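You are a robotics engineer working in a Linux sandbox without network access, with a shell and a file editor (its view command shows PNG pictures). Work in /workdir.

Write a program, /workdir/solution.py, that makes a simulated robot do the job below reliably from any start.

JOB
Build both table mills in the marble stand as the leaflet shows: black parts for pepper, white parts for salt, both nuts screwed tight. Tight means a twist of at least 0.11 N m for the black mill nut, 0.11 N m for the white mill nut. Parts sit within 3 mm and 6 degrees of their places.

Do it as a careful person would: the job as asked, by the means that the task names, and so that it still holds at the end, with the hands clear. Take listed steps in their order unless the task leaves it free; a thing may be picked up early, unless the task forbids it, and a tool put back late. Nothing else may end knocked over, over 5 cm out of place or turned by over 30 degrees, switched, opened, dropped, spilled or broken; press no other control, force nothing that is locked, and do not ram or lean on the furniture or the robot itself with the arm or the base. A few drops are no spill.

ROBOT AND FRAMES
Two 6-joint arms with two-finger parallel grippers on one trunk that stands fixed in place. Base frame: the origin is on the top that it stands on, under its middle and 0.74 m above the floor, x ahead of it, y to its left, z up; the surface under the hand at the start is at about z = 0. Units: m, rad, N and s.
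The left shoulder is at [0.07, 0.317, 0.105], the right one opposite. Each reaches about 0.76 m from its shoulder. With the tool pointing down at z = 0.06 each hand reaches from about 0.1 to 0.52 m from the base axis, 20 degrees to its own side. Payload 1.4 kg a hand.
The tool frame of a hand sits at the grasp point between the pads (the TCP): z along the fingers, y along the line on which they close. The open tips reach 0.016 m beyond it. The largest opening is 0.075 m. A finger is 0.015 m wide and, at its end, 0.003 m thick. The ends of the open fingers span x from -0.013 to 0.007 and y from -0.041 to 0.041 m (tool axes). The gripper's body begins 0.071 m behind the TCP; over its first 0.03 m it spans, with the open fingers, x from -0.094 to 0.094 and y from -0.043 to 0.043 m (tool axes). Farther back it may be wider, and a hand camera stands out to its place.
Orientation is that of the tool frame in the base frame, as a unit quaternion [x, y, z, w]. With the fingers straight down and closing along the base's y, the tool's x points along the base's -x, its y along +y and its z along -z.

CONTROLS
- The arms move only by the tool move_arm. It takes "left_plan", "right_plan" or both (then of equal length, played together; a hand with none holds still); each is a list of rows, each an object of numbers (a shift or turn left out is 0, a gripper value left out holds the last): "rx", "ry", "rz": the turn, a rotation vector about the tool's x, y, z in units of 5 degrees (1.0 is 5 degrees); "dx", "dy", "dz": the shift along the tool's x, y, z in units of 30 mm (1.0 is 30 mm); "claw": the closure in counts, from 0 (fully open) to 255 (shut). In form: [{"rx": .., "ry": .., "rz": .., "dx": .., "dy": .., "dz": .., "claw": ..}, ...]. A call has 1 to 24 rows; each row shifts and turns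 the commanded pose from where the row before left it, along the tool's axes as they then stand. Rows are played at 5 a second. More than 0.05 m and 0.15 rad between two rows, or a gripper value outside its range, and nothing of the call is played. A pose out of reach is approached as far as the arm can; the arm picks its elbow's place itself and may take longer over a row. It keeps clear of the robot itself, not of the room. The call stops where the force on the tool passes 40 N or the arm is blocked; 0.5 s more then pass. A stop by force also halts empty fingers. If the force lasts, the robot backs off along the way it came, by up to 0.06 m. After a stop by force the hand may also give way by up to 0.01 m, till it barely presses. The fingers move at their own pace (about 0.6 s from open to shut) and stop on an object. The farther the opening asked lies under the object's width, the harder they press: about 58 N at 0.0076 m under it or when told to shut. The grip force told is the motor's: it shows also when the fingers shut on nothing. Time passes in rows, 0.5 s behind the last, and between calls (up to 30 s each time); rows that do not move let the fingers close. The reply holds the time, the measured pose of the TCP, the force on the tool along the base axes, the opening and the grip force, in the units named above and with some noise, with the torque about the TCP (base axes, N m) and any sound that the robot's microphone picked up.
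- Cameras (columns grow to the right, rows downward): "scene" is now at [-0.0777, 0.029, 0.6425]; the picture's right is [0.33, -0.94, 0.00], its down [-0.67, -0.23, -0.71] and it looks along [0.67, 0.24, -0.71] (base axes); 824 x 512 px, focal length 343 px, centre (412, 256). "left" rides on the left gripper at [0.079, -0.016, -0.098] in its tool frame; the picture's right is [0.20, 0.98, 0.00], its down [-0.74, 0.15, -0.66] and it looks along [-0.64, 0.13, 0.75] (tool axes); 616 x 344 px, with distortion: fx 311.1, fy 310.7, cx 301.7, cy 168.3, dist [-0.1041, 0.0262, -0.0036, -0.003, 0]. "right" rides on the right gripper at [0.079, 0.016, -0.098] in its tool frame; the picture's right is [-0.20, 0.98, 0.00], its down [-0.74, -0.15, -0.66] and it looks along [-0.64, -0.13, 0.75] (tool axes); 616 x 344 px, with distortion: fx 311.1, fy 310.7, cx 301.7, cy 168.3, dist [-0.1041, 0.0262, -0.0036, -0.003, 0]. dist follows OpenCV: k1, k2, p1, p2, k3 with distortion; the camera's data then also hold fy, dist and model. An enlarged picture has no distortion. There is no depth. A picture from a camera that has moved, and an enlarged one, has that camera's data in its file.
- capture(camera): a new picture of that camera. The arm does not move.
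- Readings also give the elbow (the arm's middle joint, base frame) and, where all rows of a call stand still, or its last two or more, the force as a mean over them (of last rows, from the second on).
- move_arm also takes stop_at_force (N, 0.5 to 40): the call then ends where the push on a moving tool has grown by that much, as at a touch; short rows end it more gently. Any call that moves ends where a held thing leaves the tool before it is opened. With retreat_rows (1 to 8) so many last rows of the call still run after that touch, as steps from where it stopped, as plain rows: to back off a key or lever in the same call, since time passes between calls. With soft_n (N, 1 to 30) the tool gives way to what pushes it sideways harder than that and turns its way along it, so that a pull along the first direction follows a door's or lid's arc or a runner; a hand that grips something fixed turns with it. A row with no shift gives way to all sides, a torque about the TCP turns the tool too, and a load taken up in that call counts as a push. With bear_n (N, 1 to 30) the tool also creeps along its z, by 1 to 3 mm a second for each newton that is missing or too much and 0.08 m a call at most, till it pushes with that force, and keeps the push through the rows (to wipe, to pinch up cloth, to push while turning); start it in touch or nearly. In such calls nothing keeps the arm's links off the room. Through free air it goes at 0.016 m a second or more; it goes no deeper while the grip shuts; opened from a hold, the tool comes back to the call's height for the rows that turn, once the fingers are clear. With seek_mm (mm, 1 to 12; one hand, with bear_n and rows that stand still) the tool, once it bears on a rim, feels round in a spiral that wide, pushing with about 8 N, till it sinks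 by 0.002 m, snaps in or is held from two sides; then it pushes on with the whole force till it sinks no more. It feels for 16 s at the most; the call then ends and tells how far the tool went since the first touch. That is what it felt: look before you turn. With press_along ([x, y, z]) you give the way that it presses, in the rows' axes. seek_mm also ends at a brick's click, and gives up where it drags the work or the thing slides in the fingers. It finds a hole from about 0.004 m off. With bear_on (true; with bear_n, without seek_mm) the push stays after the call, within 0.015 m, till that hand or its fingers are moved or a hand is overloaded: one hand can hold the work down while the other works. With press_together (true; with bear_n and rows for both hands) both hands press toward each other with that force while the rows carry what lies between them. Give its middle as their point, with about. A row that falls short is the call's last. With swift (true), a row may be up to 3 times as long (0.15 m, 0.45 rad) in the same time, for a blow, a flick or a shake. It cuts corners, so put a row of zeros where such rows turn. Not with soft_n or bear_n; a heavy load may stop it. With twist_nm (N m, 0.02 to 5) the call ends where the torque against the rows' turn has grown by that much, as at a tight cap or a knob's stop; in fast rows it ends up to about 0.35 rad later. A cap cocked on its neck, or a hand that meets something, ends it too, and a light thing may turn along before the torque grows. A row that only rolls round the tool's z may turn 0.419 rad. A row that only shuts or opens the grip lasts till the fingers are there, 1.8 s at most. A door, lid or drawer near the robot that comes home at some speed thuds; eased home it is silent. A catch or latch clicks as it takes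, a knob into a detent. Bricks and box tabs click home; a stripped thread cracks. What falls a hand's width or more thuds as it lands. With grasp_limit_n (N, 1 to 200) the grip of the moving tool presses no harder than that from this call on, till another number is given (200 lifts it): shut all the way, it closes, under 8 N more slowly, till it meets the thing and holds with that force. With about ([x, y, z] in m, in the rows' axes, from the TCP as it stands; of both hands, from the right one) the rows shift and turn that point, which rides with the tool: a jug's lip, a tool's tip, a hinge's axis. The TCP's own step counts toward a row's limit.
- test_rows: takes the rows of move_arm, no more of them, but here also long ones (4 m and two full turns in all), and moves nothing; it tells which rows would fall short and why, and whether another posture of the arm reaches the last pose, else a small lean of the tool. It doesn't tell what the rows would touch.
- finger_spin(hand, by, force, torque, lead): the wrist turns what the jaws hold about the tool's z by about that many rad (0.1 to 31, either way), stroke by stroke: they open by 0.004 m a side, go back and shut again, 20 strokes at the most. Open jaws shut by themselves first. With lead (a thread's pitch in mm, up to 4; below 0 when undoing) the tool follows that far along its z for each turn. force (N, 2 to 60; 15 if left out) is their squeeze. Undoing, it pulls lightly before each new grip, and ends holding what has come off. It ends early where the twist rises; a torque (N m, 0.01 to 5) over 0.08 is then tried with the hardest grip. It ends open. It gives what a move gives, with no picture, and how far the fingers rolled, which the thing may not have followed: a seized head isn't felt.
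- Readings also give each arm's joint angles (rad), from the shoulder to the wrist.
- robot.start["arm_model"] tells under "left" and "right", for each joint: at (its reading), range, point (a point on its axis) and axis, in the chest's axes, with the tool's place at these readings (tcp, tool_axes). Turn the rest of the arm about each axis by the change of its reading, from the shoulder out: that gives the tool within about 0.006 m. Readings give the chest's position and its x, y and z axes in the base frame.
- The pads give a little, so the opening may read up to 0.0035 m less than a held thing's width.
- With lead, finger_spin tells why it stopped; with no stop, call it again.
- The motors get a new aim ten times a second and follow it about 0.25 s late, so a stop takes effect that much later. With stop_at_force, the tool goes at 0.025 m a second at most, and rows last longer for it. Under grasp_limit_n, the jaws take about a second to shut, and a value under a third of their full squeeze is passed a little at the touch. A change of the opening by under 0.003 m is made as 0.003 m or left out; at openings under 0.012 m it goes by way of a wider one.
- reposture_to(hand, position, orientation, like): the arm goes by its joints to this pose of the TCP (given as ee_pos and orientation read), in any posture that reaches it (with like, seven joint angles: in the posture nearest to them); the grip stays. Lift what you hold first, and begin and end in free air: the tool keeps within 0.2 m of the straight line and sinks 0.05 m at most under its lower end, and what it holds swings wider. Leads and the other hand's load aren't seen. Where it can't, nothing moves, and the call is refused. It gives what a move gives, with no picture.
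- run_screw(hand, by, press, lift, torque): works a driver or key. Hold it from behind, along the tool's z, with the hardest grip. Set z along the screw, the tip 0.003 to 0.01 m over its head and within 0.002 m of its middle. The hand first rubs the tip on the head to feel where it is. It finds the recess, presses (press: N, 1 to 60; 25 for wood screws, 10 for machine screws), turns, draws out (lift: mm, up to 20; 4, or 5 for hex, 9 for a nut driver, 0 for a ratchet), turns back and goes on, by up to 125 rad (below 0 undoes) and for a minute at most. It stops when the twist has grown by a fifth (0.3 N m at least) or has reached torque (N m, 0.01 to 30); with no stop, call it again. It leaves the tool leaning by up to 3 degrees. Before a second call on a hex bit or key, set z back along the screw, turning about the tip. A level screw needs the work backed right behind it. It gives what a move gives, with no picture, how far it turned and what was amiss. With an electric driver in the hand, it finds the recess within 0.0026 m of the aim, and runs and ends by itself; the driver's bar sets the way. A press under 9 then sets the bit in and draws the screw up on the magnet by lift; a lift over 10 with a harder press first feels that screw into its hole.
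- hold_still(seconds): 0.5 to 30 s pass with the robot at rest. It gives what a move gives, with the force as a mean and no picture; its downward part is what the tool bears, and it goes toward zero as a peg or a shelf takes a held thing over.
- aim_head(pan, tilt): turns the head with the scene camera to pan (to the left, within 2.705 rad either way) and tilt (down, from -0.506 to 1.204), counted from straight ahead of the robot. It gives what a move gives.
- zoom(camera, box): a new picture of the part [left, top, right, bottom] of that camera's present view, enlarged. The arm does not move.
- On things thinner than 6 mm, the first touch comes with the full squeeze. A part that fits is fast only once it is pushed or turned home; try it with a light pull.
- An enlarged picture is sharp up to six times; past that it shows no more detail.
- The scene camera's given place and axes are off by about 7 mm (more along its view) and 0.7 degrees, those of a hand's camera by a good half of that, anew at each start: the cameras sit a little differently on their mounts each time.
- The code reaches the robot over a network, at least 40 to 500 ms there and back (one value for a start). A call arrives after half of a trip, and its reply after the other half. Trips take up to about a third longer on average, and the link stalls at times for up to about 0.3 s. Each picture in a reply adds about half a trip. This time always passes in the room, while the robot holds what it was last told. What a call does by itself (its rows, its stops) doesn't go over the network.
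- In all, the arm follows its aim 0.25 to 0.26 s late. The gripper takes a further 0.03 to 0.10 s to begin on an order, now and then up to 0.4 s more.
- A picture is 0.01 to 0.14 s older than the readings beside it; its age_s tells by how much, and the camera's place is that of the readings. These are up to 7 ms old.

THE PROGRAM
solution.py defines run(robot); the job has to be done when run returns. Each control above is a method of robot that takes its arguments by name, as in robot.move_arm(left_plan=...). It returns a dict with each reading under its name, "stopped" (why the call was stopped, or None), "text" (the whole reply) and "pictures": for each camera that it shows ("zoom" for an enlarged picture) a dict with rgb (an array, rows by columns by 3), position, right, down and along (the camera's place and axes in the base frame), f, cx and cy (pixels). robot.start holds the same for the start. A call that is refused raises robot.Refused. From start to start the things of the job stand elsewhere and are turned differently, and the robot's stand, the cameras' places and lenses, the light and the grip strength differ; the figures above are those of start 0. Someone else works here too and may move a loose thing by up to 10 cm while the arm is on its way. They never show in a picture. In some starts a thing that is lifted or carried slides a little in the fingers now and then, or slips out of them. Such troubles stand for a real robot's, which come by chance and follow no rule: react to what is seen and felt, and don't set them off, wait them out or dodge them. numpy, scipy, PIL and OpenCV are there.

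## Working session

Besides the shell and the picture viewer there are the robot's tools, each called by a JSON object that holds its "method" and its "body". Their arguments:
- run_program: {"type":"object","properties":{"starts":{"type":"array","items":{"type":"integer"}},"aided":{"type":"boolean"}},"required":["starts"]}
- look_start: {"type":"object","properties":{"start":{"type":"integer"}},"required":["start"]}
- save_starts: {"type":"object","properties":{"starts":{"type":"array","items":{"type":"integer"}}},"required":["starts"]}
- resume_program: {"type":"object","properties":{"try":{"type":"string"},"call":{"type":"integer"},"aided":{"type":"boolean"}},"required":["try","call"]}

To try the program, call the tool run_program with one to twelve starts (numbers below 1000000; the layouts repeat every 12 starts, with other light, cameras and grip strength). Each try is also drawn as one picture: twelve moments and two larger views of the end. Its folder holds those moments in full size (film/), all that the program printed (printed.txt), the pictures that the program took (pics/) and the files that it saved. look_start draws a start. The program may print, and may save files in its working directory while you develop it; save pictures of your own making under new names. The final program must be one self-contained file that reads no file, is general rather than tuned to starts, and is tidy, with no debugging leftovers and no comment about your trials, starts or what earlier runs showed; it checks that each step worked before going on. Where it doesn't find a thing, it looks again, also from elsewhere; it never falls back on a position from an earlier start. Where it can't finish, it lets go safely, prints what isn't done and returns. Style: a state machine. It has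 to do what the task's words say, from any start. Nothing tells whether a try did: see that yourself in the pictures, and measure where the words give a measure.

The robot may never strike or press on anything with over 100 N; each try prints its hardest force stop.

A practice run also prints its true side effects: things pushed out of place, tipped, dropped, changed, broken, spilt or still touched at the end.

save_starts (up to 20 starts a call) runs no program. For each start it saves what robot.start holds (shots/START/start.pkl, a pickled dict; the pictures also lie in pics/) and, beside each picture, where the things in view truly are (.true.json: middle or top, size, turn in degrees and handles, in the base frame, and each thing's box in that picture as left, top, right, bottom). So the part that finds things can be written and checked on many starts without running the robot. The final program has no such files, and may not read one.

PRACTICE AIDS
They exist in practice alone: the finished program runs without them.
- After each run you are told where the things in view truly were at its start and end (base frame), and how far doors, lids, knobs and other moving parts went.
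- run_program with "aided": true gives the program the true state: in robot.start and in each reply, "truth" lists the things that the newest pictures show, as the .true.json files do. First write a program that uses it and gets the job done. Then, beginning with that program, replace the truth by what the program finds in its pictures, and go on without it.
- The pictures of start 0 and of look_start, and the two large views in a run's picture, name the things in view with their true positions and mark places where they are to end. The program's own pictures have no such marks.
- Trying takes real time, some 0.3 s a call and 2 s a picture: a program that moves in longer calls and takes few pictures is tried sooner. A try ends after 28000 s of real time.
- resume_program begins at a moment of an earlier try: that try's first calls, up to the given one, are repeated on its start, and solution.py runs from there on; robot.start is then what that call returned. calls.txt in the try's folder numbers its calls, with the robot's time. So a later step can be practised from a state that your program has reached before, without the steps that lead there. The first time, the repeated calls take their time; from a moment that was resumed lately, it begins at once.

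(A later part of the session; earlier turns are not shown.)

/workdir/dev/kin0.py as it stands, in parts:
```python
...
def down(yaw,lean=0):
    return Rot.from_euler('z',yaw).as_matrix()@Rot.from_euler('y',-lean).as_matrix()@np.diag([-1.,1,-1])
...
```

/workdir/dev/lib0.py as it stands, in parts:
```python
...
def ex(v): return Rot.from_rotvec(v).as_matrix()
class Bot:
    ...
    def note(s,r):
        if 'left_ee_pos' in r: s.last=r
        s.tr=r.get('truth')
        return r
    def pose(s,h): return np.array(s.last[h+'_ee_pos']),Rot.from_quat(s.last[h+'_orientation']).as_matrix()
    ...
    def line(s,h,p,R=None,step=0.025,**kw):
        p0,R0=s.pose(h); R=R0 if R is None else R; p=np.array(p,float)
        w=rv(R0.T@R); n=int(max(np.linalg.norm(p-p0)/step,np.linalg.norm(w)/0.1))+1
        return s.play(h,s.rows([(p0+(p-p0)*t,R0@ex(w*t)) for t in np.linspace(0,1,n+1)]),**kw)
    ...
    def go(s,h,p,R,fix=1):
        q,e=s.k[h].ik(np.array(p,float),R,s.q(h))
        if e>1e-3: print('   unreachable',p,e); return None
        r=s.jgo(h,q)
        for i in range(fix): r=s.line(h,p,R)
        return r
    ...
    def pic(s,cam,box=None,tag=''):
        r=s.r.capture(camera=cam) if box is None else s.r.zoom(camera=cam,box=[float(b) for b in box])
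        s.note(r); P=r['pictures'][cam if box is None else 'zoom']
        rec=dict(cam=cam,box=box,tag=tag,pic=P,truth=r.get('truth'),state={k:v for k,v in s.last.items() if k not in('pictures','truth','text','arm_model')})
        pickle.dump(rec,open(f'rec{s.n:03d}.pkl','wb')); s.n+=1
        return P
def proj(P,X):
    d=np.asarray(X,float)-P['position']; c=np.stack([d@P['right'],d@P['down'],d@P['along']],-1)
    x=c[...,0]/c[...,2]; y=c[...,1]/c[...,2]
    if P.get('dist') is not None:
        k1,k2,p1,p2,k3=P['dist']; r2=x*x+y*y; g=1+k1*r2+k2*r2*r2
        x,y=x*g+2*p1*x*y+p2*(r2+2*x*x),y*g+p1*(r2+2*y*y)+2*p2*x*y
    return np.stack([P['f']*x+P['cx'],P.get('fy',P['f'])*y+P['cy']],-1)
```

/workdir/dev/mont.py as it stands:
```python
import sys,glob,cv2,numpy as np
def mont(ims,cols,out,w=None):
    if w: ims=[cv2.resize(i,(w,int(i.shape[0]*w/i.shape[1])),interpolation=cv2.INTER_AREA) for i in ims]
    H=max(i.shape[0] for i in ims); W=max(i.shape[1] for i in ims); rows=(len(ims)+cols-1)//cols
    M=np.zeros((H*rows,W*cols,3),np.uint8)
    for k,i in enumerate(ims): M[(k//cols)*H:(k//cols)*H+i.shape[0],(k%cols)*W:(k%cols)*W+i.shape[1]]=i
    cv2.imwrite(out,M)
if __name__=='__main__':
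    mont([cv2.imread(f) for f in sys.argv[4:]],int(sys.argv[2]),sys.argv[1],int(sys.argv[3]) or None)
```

View /tmp/a.png

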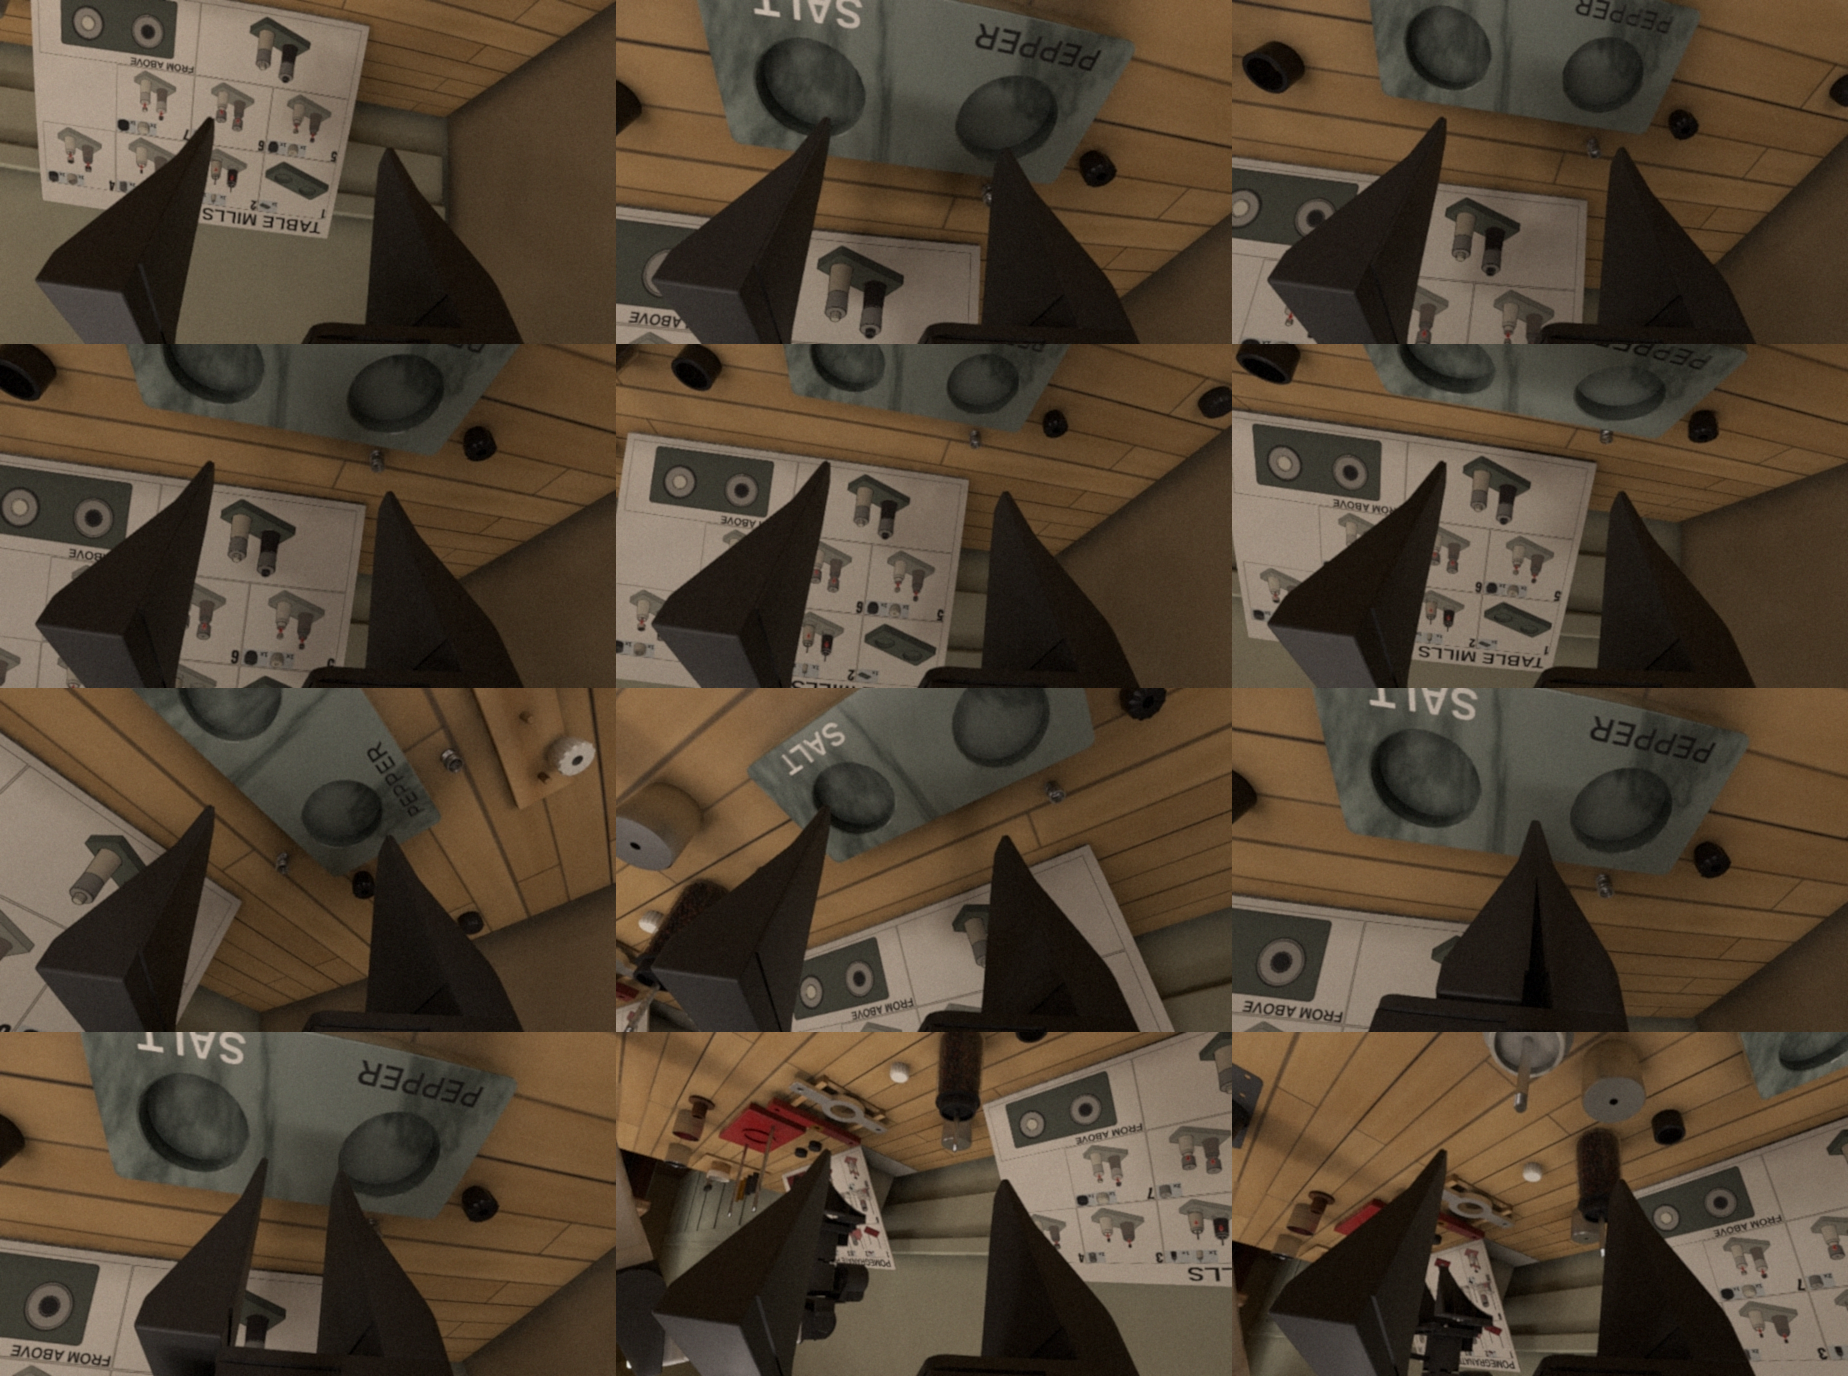

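```bash
cd /workdir/runs/004_start3/pics; python3 ../../../dev/mont.py /tmp/a.png 3 0 055_zoom.png 069_zoom.png 070_zoom.png; cat 055_zoom.json 069_zoom.json 054_left.json; python3 -c "
import cv2;print(cv2.imread('055_zoom.png').shape,cv2.imread('069_zoom.png').shape)"
```

```text
{"position": [0.2886, 0.2835, 0.1778], "right": [-0.2074, 0.9783, 0.0042], "down": [0.7375, 0.1535, 0.6577], "along": [0.6427, 0.1395, -0.7533], "f": 754.1, "cx": 286.2, "cy": 268.0, "age_s": 0.045}{"position": [0.1406, 0.1746, 0.2551], "right": [0.6511, 0.7556, -0.0714], "down": [0.4131, -0.274, 0.8685], "along": [0.6367, -0.5949, -0.4906], "f": 894.1, "cx": 341.5, "cy": 500.5, "age_s": 0.043}{"position": [0.2886, 0.2835, 0.1778], "right": [-0.2074, 0.9783, 0.0042], "down": [0.7375, 0.1535, 0.6577], "along": [0.6427, 0.1395, -0.7533], "f": 311.1, "cx": 301.7, "cy": 168.3, "fy": 310.7, "dist": [-0.1041, 0.0262, -0.0036, -0.003, 0], "model": "radial", "age_s": 0.041}(346, 616, 3) (346, 616, 3)
```

View /tmp/a.png

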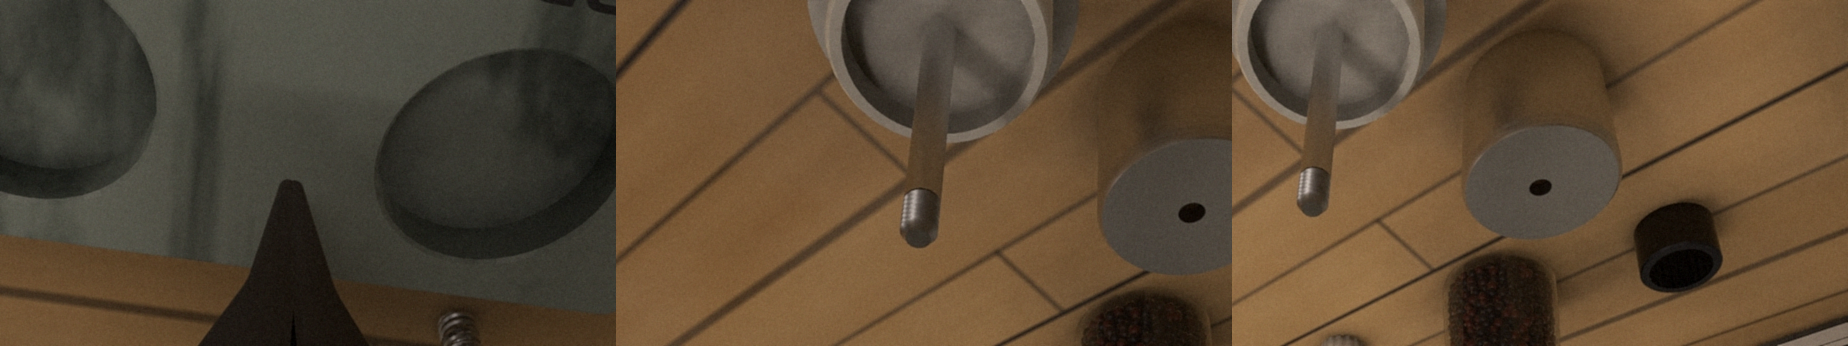

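```bash
cd /workdir/dev; cat > ov.py <<'E'
from lib0 import *
from mont import mont
import glob
ims=[]
for f in sorted(glob.glob('../runs/004_start3/rec*.pkl'))[1:15]:
    r=pickle.load(open(f,'rb')); P=r['pic']; im=np.clip(P['rgb'][:,:,::-1]*1.6,0,255).astype(np.uint8).copy()
    for o in r['truth']:
        c=np.array(o['centre']); sz=o['size']
        if 'stand' in o['name']:
            R=ex([0,0,np.radians(o['yaw'])])
            t=np.linspace(0,1,20)[:,None]
            C=np.array([[1,1],[1,-1],[-1,-1],[-1,1],[1,1]])*[.105,.05]
            X=np.vstack([a+(b-a)*t for a,b in zip(C,C[1:])]); X=np.c_[X,np.full(len(X),.013)]@R.T+c
        elif sz[0]<0.06:
            a=np.linspace(0,6.28,30); X=c+np.c_[sz[0]/2*np.cos(a),sz[0]/2*np.sin(a),0*a+sz[2]/2]
        else: continue
        for u in proj(P,X):
            if 0<u[0]<616 and 0<u[1]<344: cv2.circle(im,(int(u[0]),int(u[1])),1,(0,255,0),-1)
    ims.append(im)
print(r['truth'][0])
mont([ims[i] for i in (0,1,3,5,7,11)],3,'/tmp/a.png')
E
python3 ov.py
```

```text
{'name': 'marble mill stand', 'centre': [0.368, 0.299, 0.013], 'size': [0.21, 0.1, 0.026], 'yaw': -89.0, 'tilt': 0, 'foot_top_z': [0.0, 0.026]}
```

View /tmp/a.png

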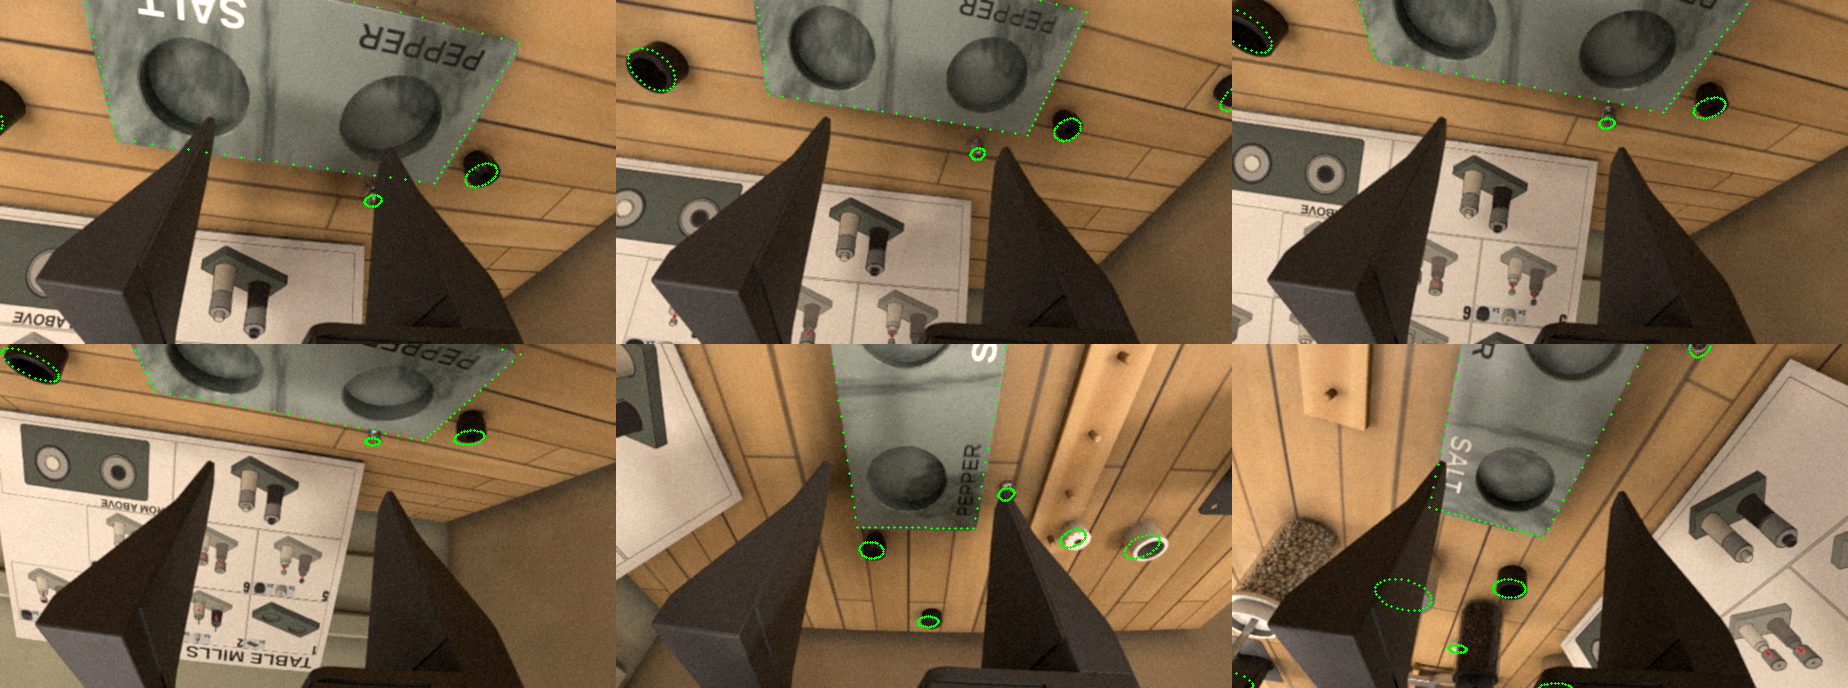

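```bash
cd /workdir; cat >> dev/lib0.py <<'E'
def zoom_at(b,cam,X,k=5,tag='',P=None):
    P=P or b.pic(cam,tag=tag+' full')
    u=proj(P,X); H,W=P['rgb'].shape[:2]; w,h=W/k/2/1.0,H/k/2/1.0
    u=np.clip(u,[w,h],[W-w,H-h])
    return b.pic(cam,[u[0]-w,u[1]-h,u[0]+w,u[1]+h],tag=tag)
E
cat > solution.py <<'E'
import sys; sys.path.insert(0,'/workdir/dev')
from lib0 import *
def run(robot):
    b=Bot(robot)
    h='left'
    T={'bcone':[0.281,0.469,0.01],'bring':[0.351,0.465,0.012],'wcone':[0.421,0.439,0.01],'bnut':[0.473,0.509,0.009],'spring':[0.138,0.457,0.008],'wnut':[0.479,0.214,0.009]}
    for n in ['spring','bcone','bring','wcone','bnut','wnut']:
        c=np.array(T[n]); yaw=np.arctan2(c[1]-.3,c[0]-.06)
        d=np.array([np.cos(yaw),np.sin(yaw),0])
        for lean,back,z in((0,-0.01,0.06),(0.45,0.01,0.055)):
            if n=='wnut' or n=='bnut': back=max(back,0.0)
            b.go(h,c*[1,1,0]-d*back+[0,0,z],down(yaw,lean))
            zoom_at(b,h,c,3.0,n)
        b.line(h,b.pose(h)[0]+[0,0,.04])
    b.go(h,[0.3,0.25,0.22],down(-0.3,0.6))
    c=np.array([0.335,0.073,0.1]); yaw=np.arctan2(c[1]-.3,c[0]-.06); d=np.array([np.cos(yaw),np.sin(yaw),0])
    for lean,back,z,zz in((0.3,0.03,0.2,0.12),(0.5,0.06,0.17,0.11),(0.7,0.07,0.12,0.1),(0.8,0.08,0.07,0.05)):
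        b.go(h,c*[1,1,0]-d*back+[0,0,z],down(yaw,lean))
        zoom_at(b,h,c*[1,1,0]+[0,0,zz],2.0,'wjar')
    b.go(h,[0.25,0.2,0.2],down(-0.5,0.5))
    b.go(h,[0.33,0.3,0.15],down(0,0))
    b.note(robot.aim_head(pan=0.5,tilt=0.7))
    zoom_at(b,'scene',[0.33,0.3,0.25],2.5,'grip')
    b.go('right',[0.35,-0.25,0.25],down(0.3,0.7))
    b.go('right',[0.33,-0.05,0.28],down(1.4,1.0))
    zoom_at(b,'right',[0.33,0.3,0.25],1.5,'grip')
    b.go(h,[0.33,0.3,0.15],down(-1.57,0))
    zoom_at(b,'right',[0.33,0.3,0.25],1.5,'grip')
    zoom_at(b,'scene',[0.33,0.3,0.25],2.5,'grip')
    b.go(h,[0.33,0.3,0.15],down(1.57,0))
    zoom_at(b,'right',[0.33,0.3,0.25],1.5,'grip')
    zoom_at(b,'scene',[0.33,0.3,0.25],2.5,'grip')
E
cat > dev/show.py <<'E'
import sys,glob,pickle,cv2,numpy as np
from mont import mont
run,cols,w,gain=sys.argv[1],int(sys.argv[2]),int(sys.argv[3]),float(sys.argv[4]); sel=sys.argv[5:]
ims=[]
for i,f in enumerate(sorted(glob.glob(f'/workdir/runs/{run}*/rec*.pkl'))):
    r=pickle.load(open(f,'rb'))
    if r['tag'] in sel or str(i) in sel:
        im=(255*(r['pic']['rgb'][:,:,::-1]/255.)**(1/gain)).astype(np.uint8).copy()
        cv2.putText(im,f"{i} {r['tag']}",(5,15),0,.5,(0,255,0)); ims.append(im)
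mont(ims,cols,'/tmp/a.png',w or None)
E
```

```text
(no output)
```

{"method": "run_program", "body": {"starts": [0], "aided": true}}

```text
start 0: the program ran to its end; ended at 73 s after 96 calls; force stops 0; side effects: none; picture: runs/005_start0/film.png
truly, at the start (base frame, m): marble mill stand middle [0.369, 0.289, 0.013], turned -86.0 degrees; peppercorn jar middle [0.52, -0.117, 0.074], turned 154.0 degrees; mill spring middle [0.138, 0.457, 0.008], turned 65.0 degrees; black grinding ring middle [0.351, 0.465, 0.012], turned -31.0 degrees; black grinding cone middle [0.281, 0.469, 0.01], turned 119.0 degrees; steel mill crown middle [0.451, 0.103, 0.025], turned 59.0 degrees; rock salt jar middle [0.335, 0.073, 0.074], turned -123.0 degrees; white grinding ring middle [0.574, 0.466, 0.012], turned 4.0 degrees; white grinding cone middle [0.421, 0.439, 0.01], turned -165.0 degrees; steel mill crown middle [0.47, 0.013, 0.025], turned 148.0 degrees; black mill nut middle [0.473, 0.509, 0.009], turned -36.0 degrees; white mill nut middle [0.479, 0.214, 0.009], turned -27.0 degrees; red crossbar middle [0.4, -0.3, 0.021], turned 0.0 degrees; bar rest middle [0.4, -0.255, 0.007], turned 0.0 degrees; funnel bridge middle [0.4, -0.215, 0.018], turned 0.0 degrees; black thumb nut middle [0.465, -0.43, 0.009], turned -180.0 degrees
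truly, at the end (base frame, m): marble mill stand middle [0.369, 0.289, 0.013], turned -86.0 degrees; peppercorn jar middle [0.52, -0.117, 0.074], turned 154.0 degrees; black grinding ring middle [0.351, 0.465, 0.012], turned -31.0 degrees; black grinding cone middle [0.281, 0.469, 0.01], turned 119.0 degrees; steel mill crown middle [0.451, 0.103, 0.025], turned 59.0 degrees; rock salt jar middle [0.335, 0.073, 0.074], turned -123.0 degrees; mill spring middle [0.487, 0.372, 0.008], turned -167.0 degrees; white grinding ring middle [0.574, 0.466, 0.012], turned 4.0 degrees; white grinding cone middle [0.421, 0.439, 0.01], turned -165.0 degrees; steel mill crown middle [0.47, 0.013, 0.025], turned 148.0 degrees; black mill nut middle [0.473, 0.509, 0.009], turned -36.0 degrees; white mill nut middle [0.479, 0.214, 0.009], turned -27.0 degrees; mill parts board middle [0.245, 0.335, 0.01], turned -90.0 degrees; leaflet middle [0.629, 0.204, 0.133], turned -92.0 degrees; funnel bridge middle [0.4, -0.215, 0.018], turned 0.0 degrees; bar rest middle [0.4, -0.255, 0.007], turned 0.0 degrees
   ! left hand out of reach, approached as far as the arm can: row 3 (row 3: the arm would meet the robot's body; short by 0.005 m and 0.105 rad)
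   ! left hand out of reach, approached as far as the arm can: row 1 (row 1: the arm would meet the robot's body; short by 0.003 m and 0.087 rad)
   unreachable [0.473 0.509 0.06 ] 0.059131421471191464
```

```bash
cd /workdir/dev; python3 show.py 005 3 0 1.6 spring bcone bring wcone bnut wnut
```

```text
(no output)
```

View /tmp/a.png

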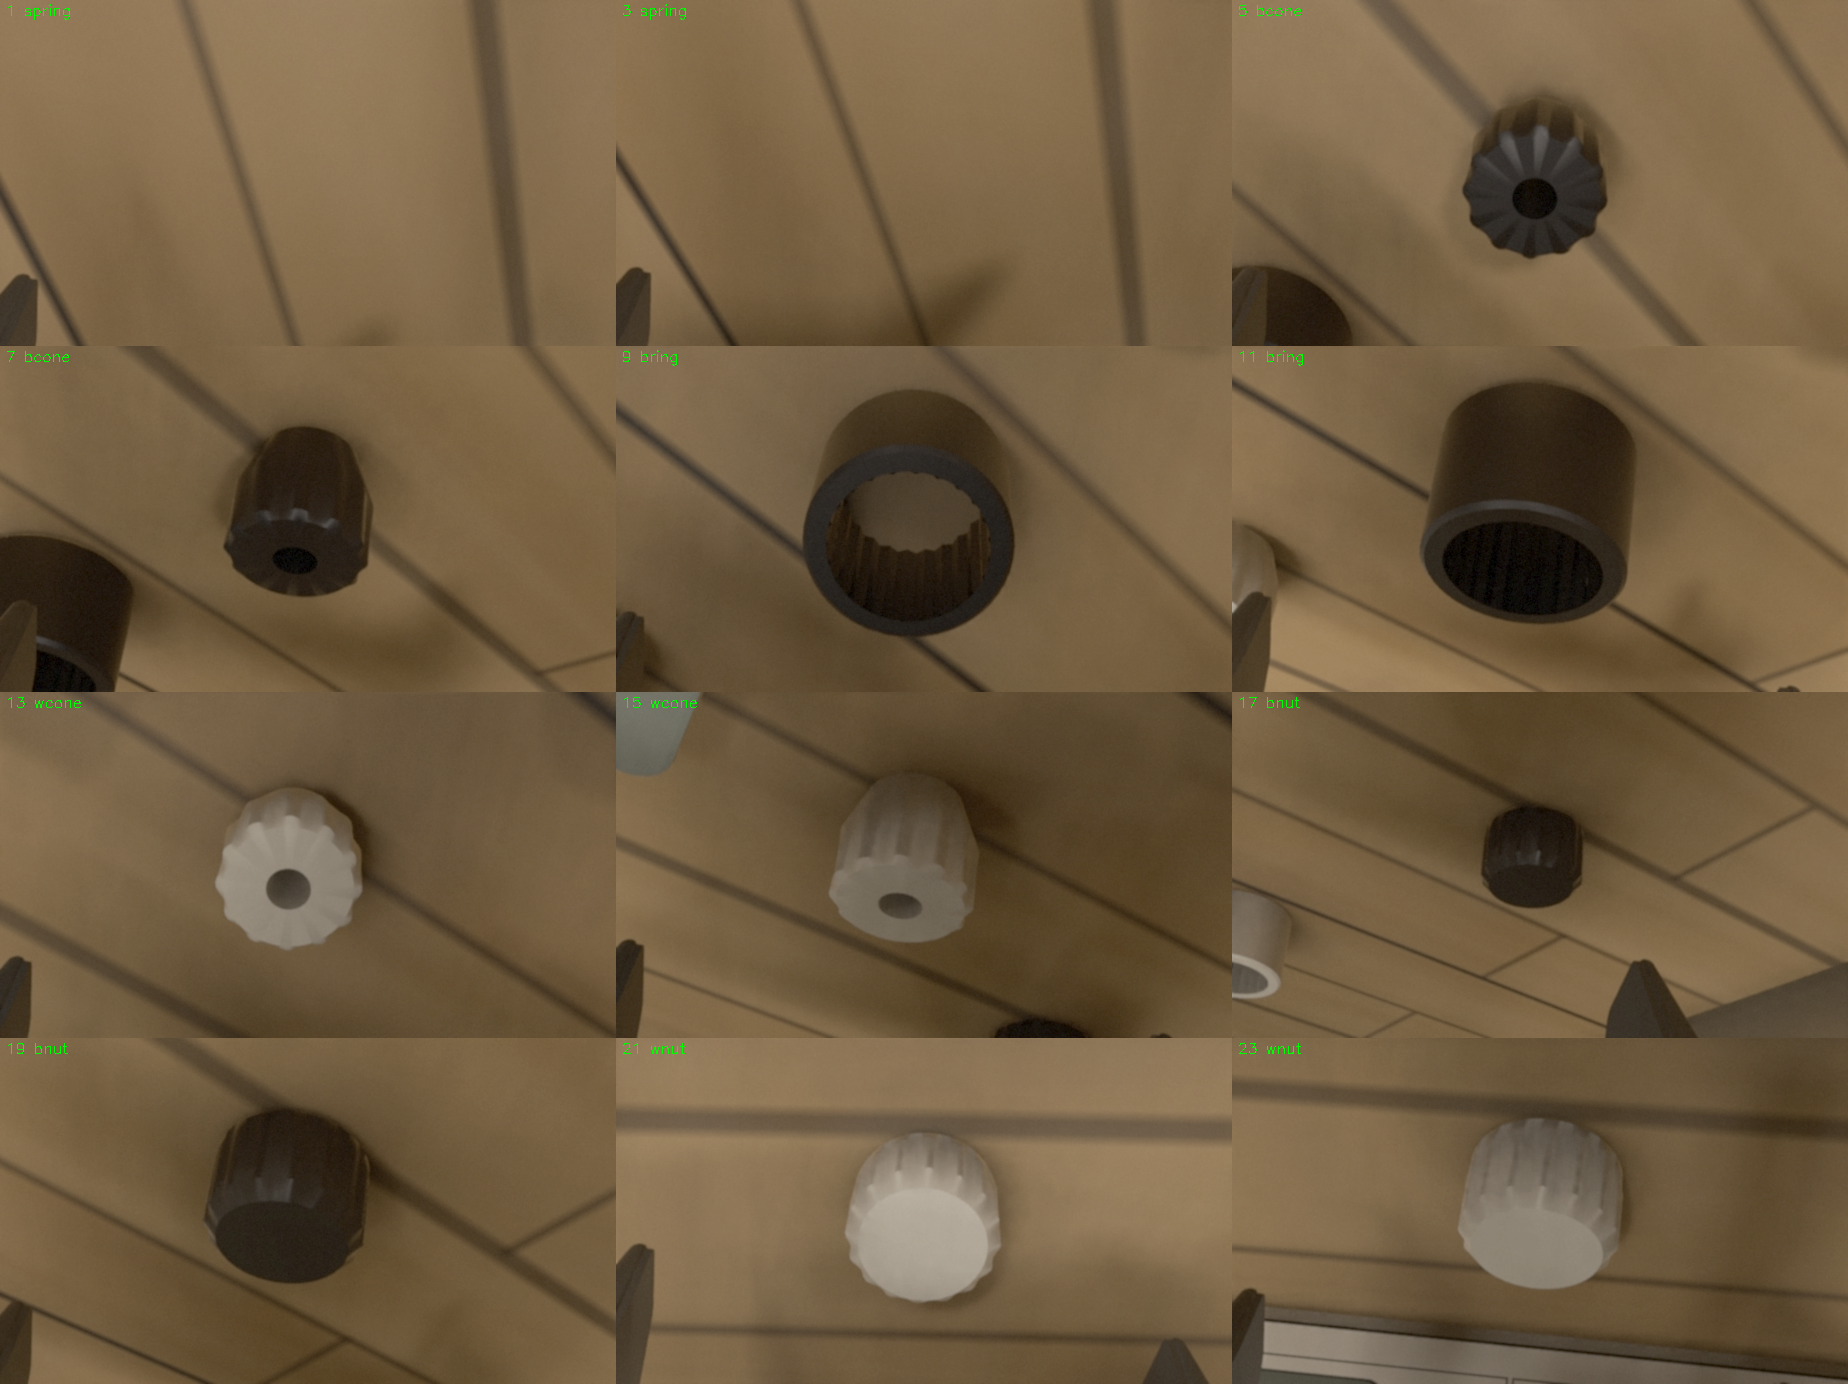

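```bash
cd /workdir/dev; python3 show.py 005 3 0 1.6 wjar grip; python3 -c "
import cv2;print(cv2.imread('/tmp/a.png').shape)"
```

```text
(2048, 2472, 3)
```

View /tmp/a.png

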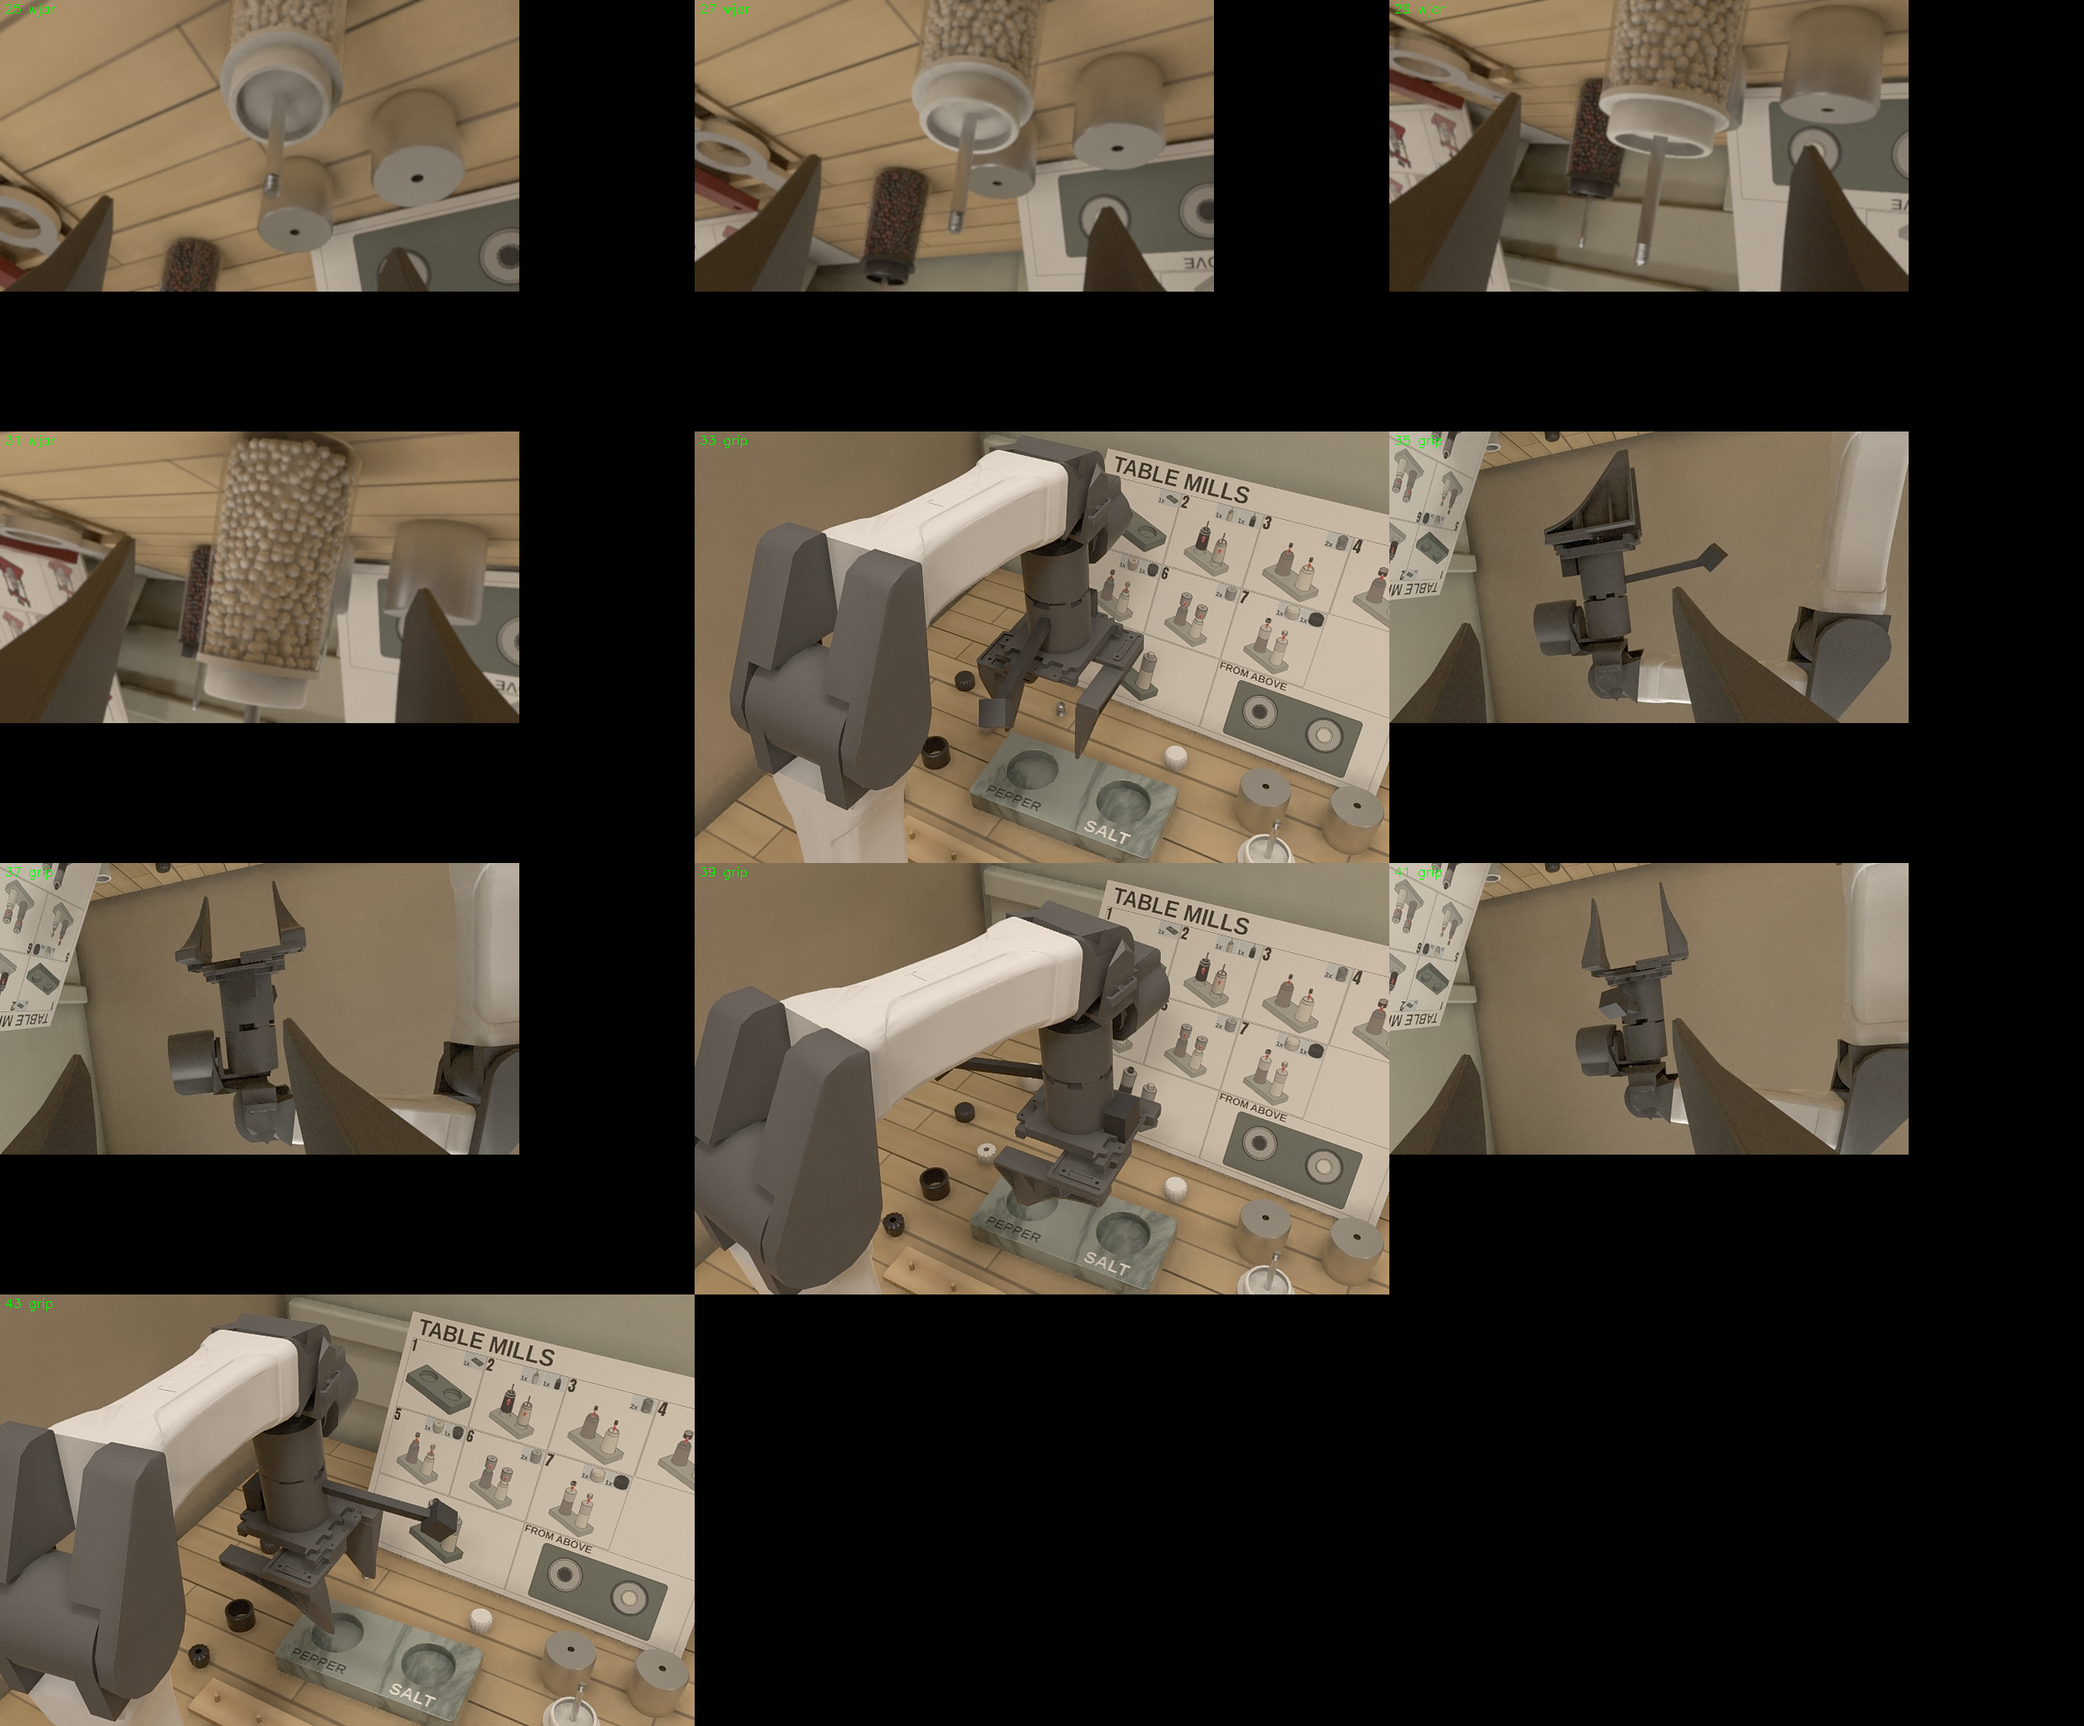

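```bash
cd /workdir/dev; cat > gr.py <<'E'
from lib0 import *
from mont import mont
ims=[]
for n,ax,off in((35,0,-0.038),(37,1,-0.03)):
    r=pickle.load(open(f'../runs/005_start0/rec{n:03d}.pkl','rb')); P=r['pic']; s=r['state']
    p=np.array(s['left_ee_pos']); R=Rot.from_quat(s['left_orientation']).as_matrix()
    a,z=np.meshgrid(np.arange(-.16,.12,.0004),np.arange(-.29,.03,.0004))
    X=np.zeros(a.shape+(3,)); X[...,ax]=a; X[...,2]=z; X[...,1-ax]=off*(0.5 if ax==0 else 1)
    u=proj(P,X@R.T+p).astype(np.float32)
    im=cv2.remap((255*(P['rgb'][:,:,::-1]/255.)**.55).astype(np.uint8),u[...,0],u[...,1],cv2.INTER_CUBIC)
    for k in range(-16,12,2):
        x=int((k*.01+.16)/.0004); cv2.line(im,(x,0),(x,799),(0,200,0) if k else (0,0,255),1); cv2.putText(im,str(k),(x+2,12),0,.45,(255,0,0))
    for k in range(-28,3,2):
        y=int((k*.01+.29)/.0004); cv2.line(im,(0,y),(699,y),(0,200,0) if k else (0,0,255),1); cv2.putText(im,str(k),(2,y-2),0,.45,(255,0,0))
    ims.append(im)
mont(ims,2,'/tmp/a.png')
E
python3 gr.py
```

```text
(no output)
```

View /tmp/a.png

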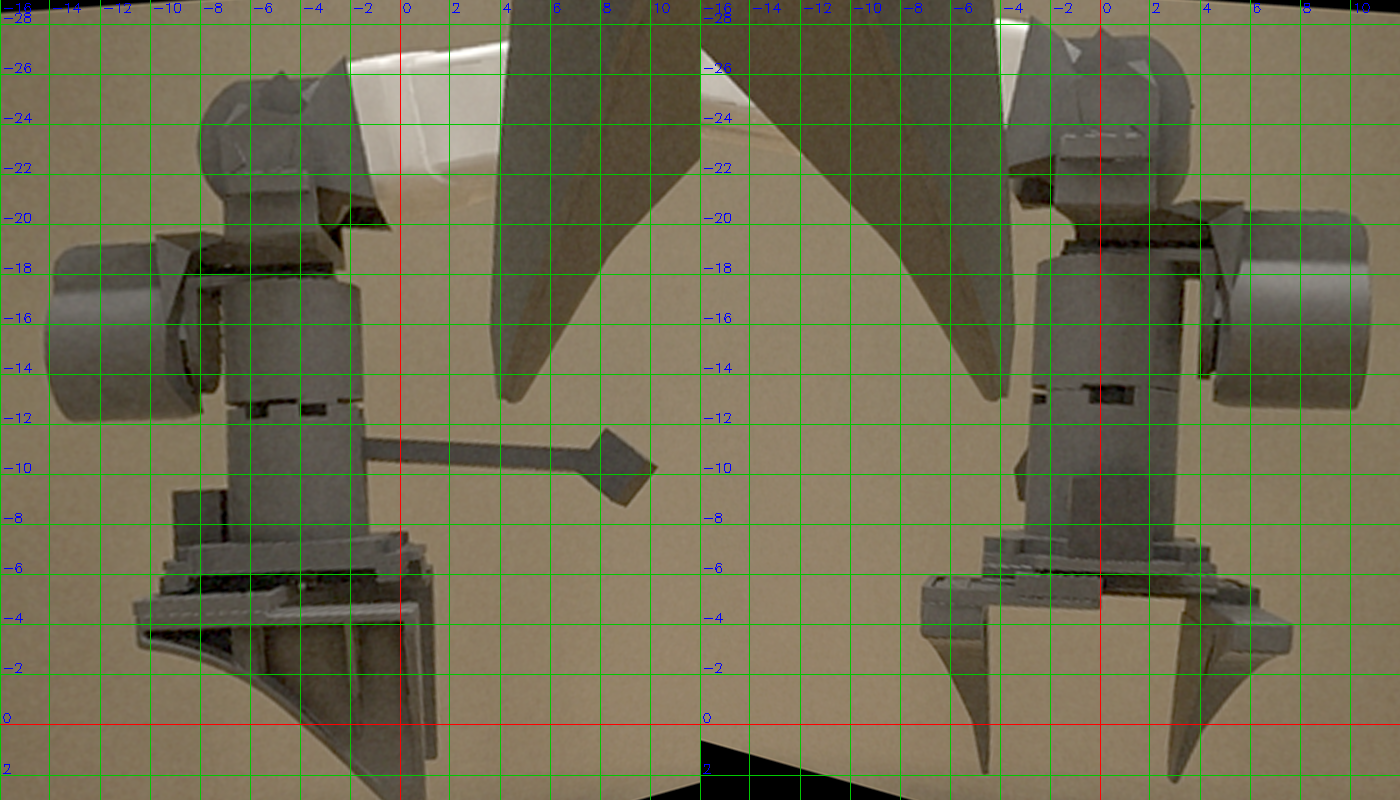

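```bash
cd /workdir
cd dev; cat > geo.py <<'E'
from lib0 import *
from mont import mont
import json
def rect(P,O,A,B,ra,rb,res,grid=.005):
    a,b=np.meshgrid(np.arange(*ra,res),np.arange(*rb,res))
    X=O+a[...,None]*A+b[...,None]*B
    u=proj(P,X).astype(np.float32)
    im=cv2.remap((255*(P['rgb'][:,:,::-1]/255.)**.6).astype(np.uint8),u[...,0]-.5,u[...,1]-.5,cv2.INTER_CUBIC)
    for k in np.arange(np.ceil(ra[0]/grid),ra[1]/grid):
        x=int(round((k*grid-ra[0])/res)); im[::4,x%im.shape[1]]=(0,255,0)
        if k%2==0: cv2.putText(im,str(int(round(k*grid*1000))),(x+2,12),0,.4,(0,0,255))
    for k in np.arange(np.ceil(rb[0]/grid),rb[1]/grid):
        y=int(round((k*grid-rb[0])/res)); im[y%im.shape[0],::4]=(0,255,0)
        if k%2==0: cv2.putText(im,str(int(round(k*grid*1000))),(2,y-2),0,.4,(0,0,255))
    return im
if __name__=='__main__':
    P=json.load(open('../runs/002_start0/pics/006_zoom.json')); P={k:np.array(v) if isinstance(v,list) else v for k,v in P.items()}; P['rgb']=cv2.imread('../runs/002_start0/pics/006_zoom.png')[:,:,::-1]
    R=ex([0,0,np.radians(-86)])
    a=rect(P,np.array([.369,.289,.026]),R[:,0],-R[:,1],(-.125,.125),(-.07,.09),.00025,.01)
    r=pickle.load(open('../runs/005_start0/rec029.pkl','rb')); P=r['pic']
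    c=np.array([.335,.073,0]); d=c-P['position']; d[2]=0; d/=np.linalg.norm(d)
    b=rect(P,c,np.cross(d,[0,0,1]),np.array([0,0,-1.]),(-.04,.04),(-.16,-.06),.00015)
    print(P['position'],np.linalg.norm((c-P['position'])[:2]))
    mont([a,b],2,'/tmp/a.png')
E
python3 geo.py
```

```text
[0.1756 0.1831 0.1441] 0.19372756644318848
```

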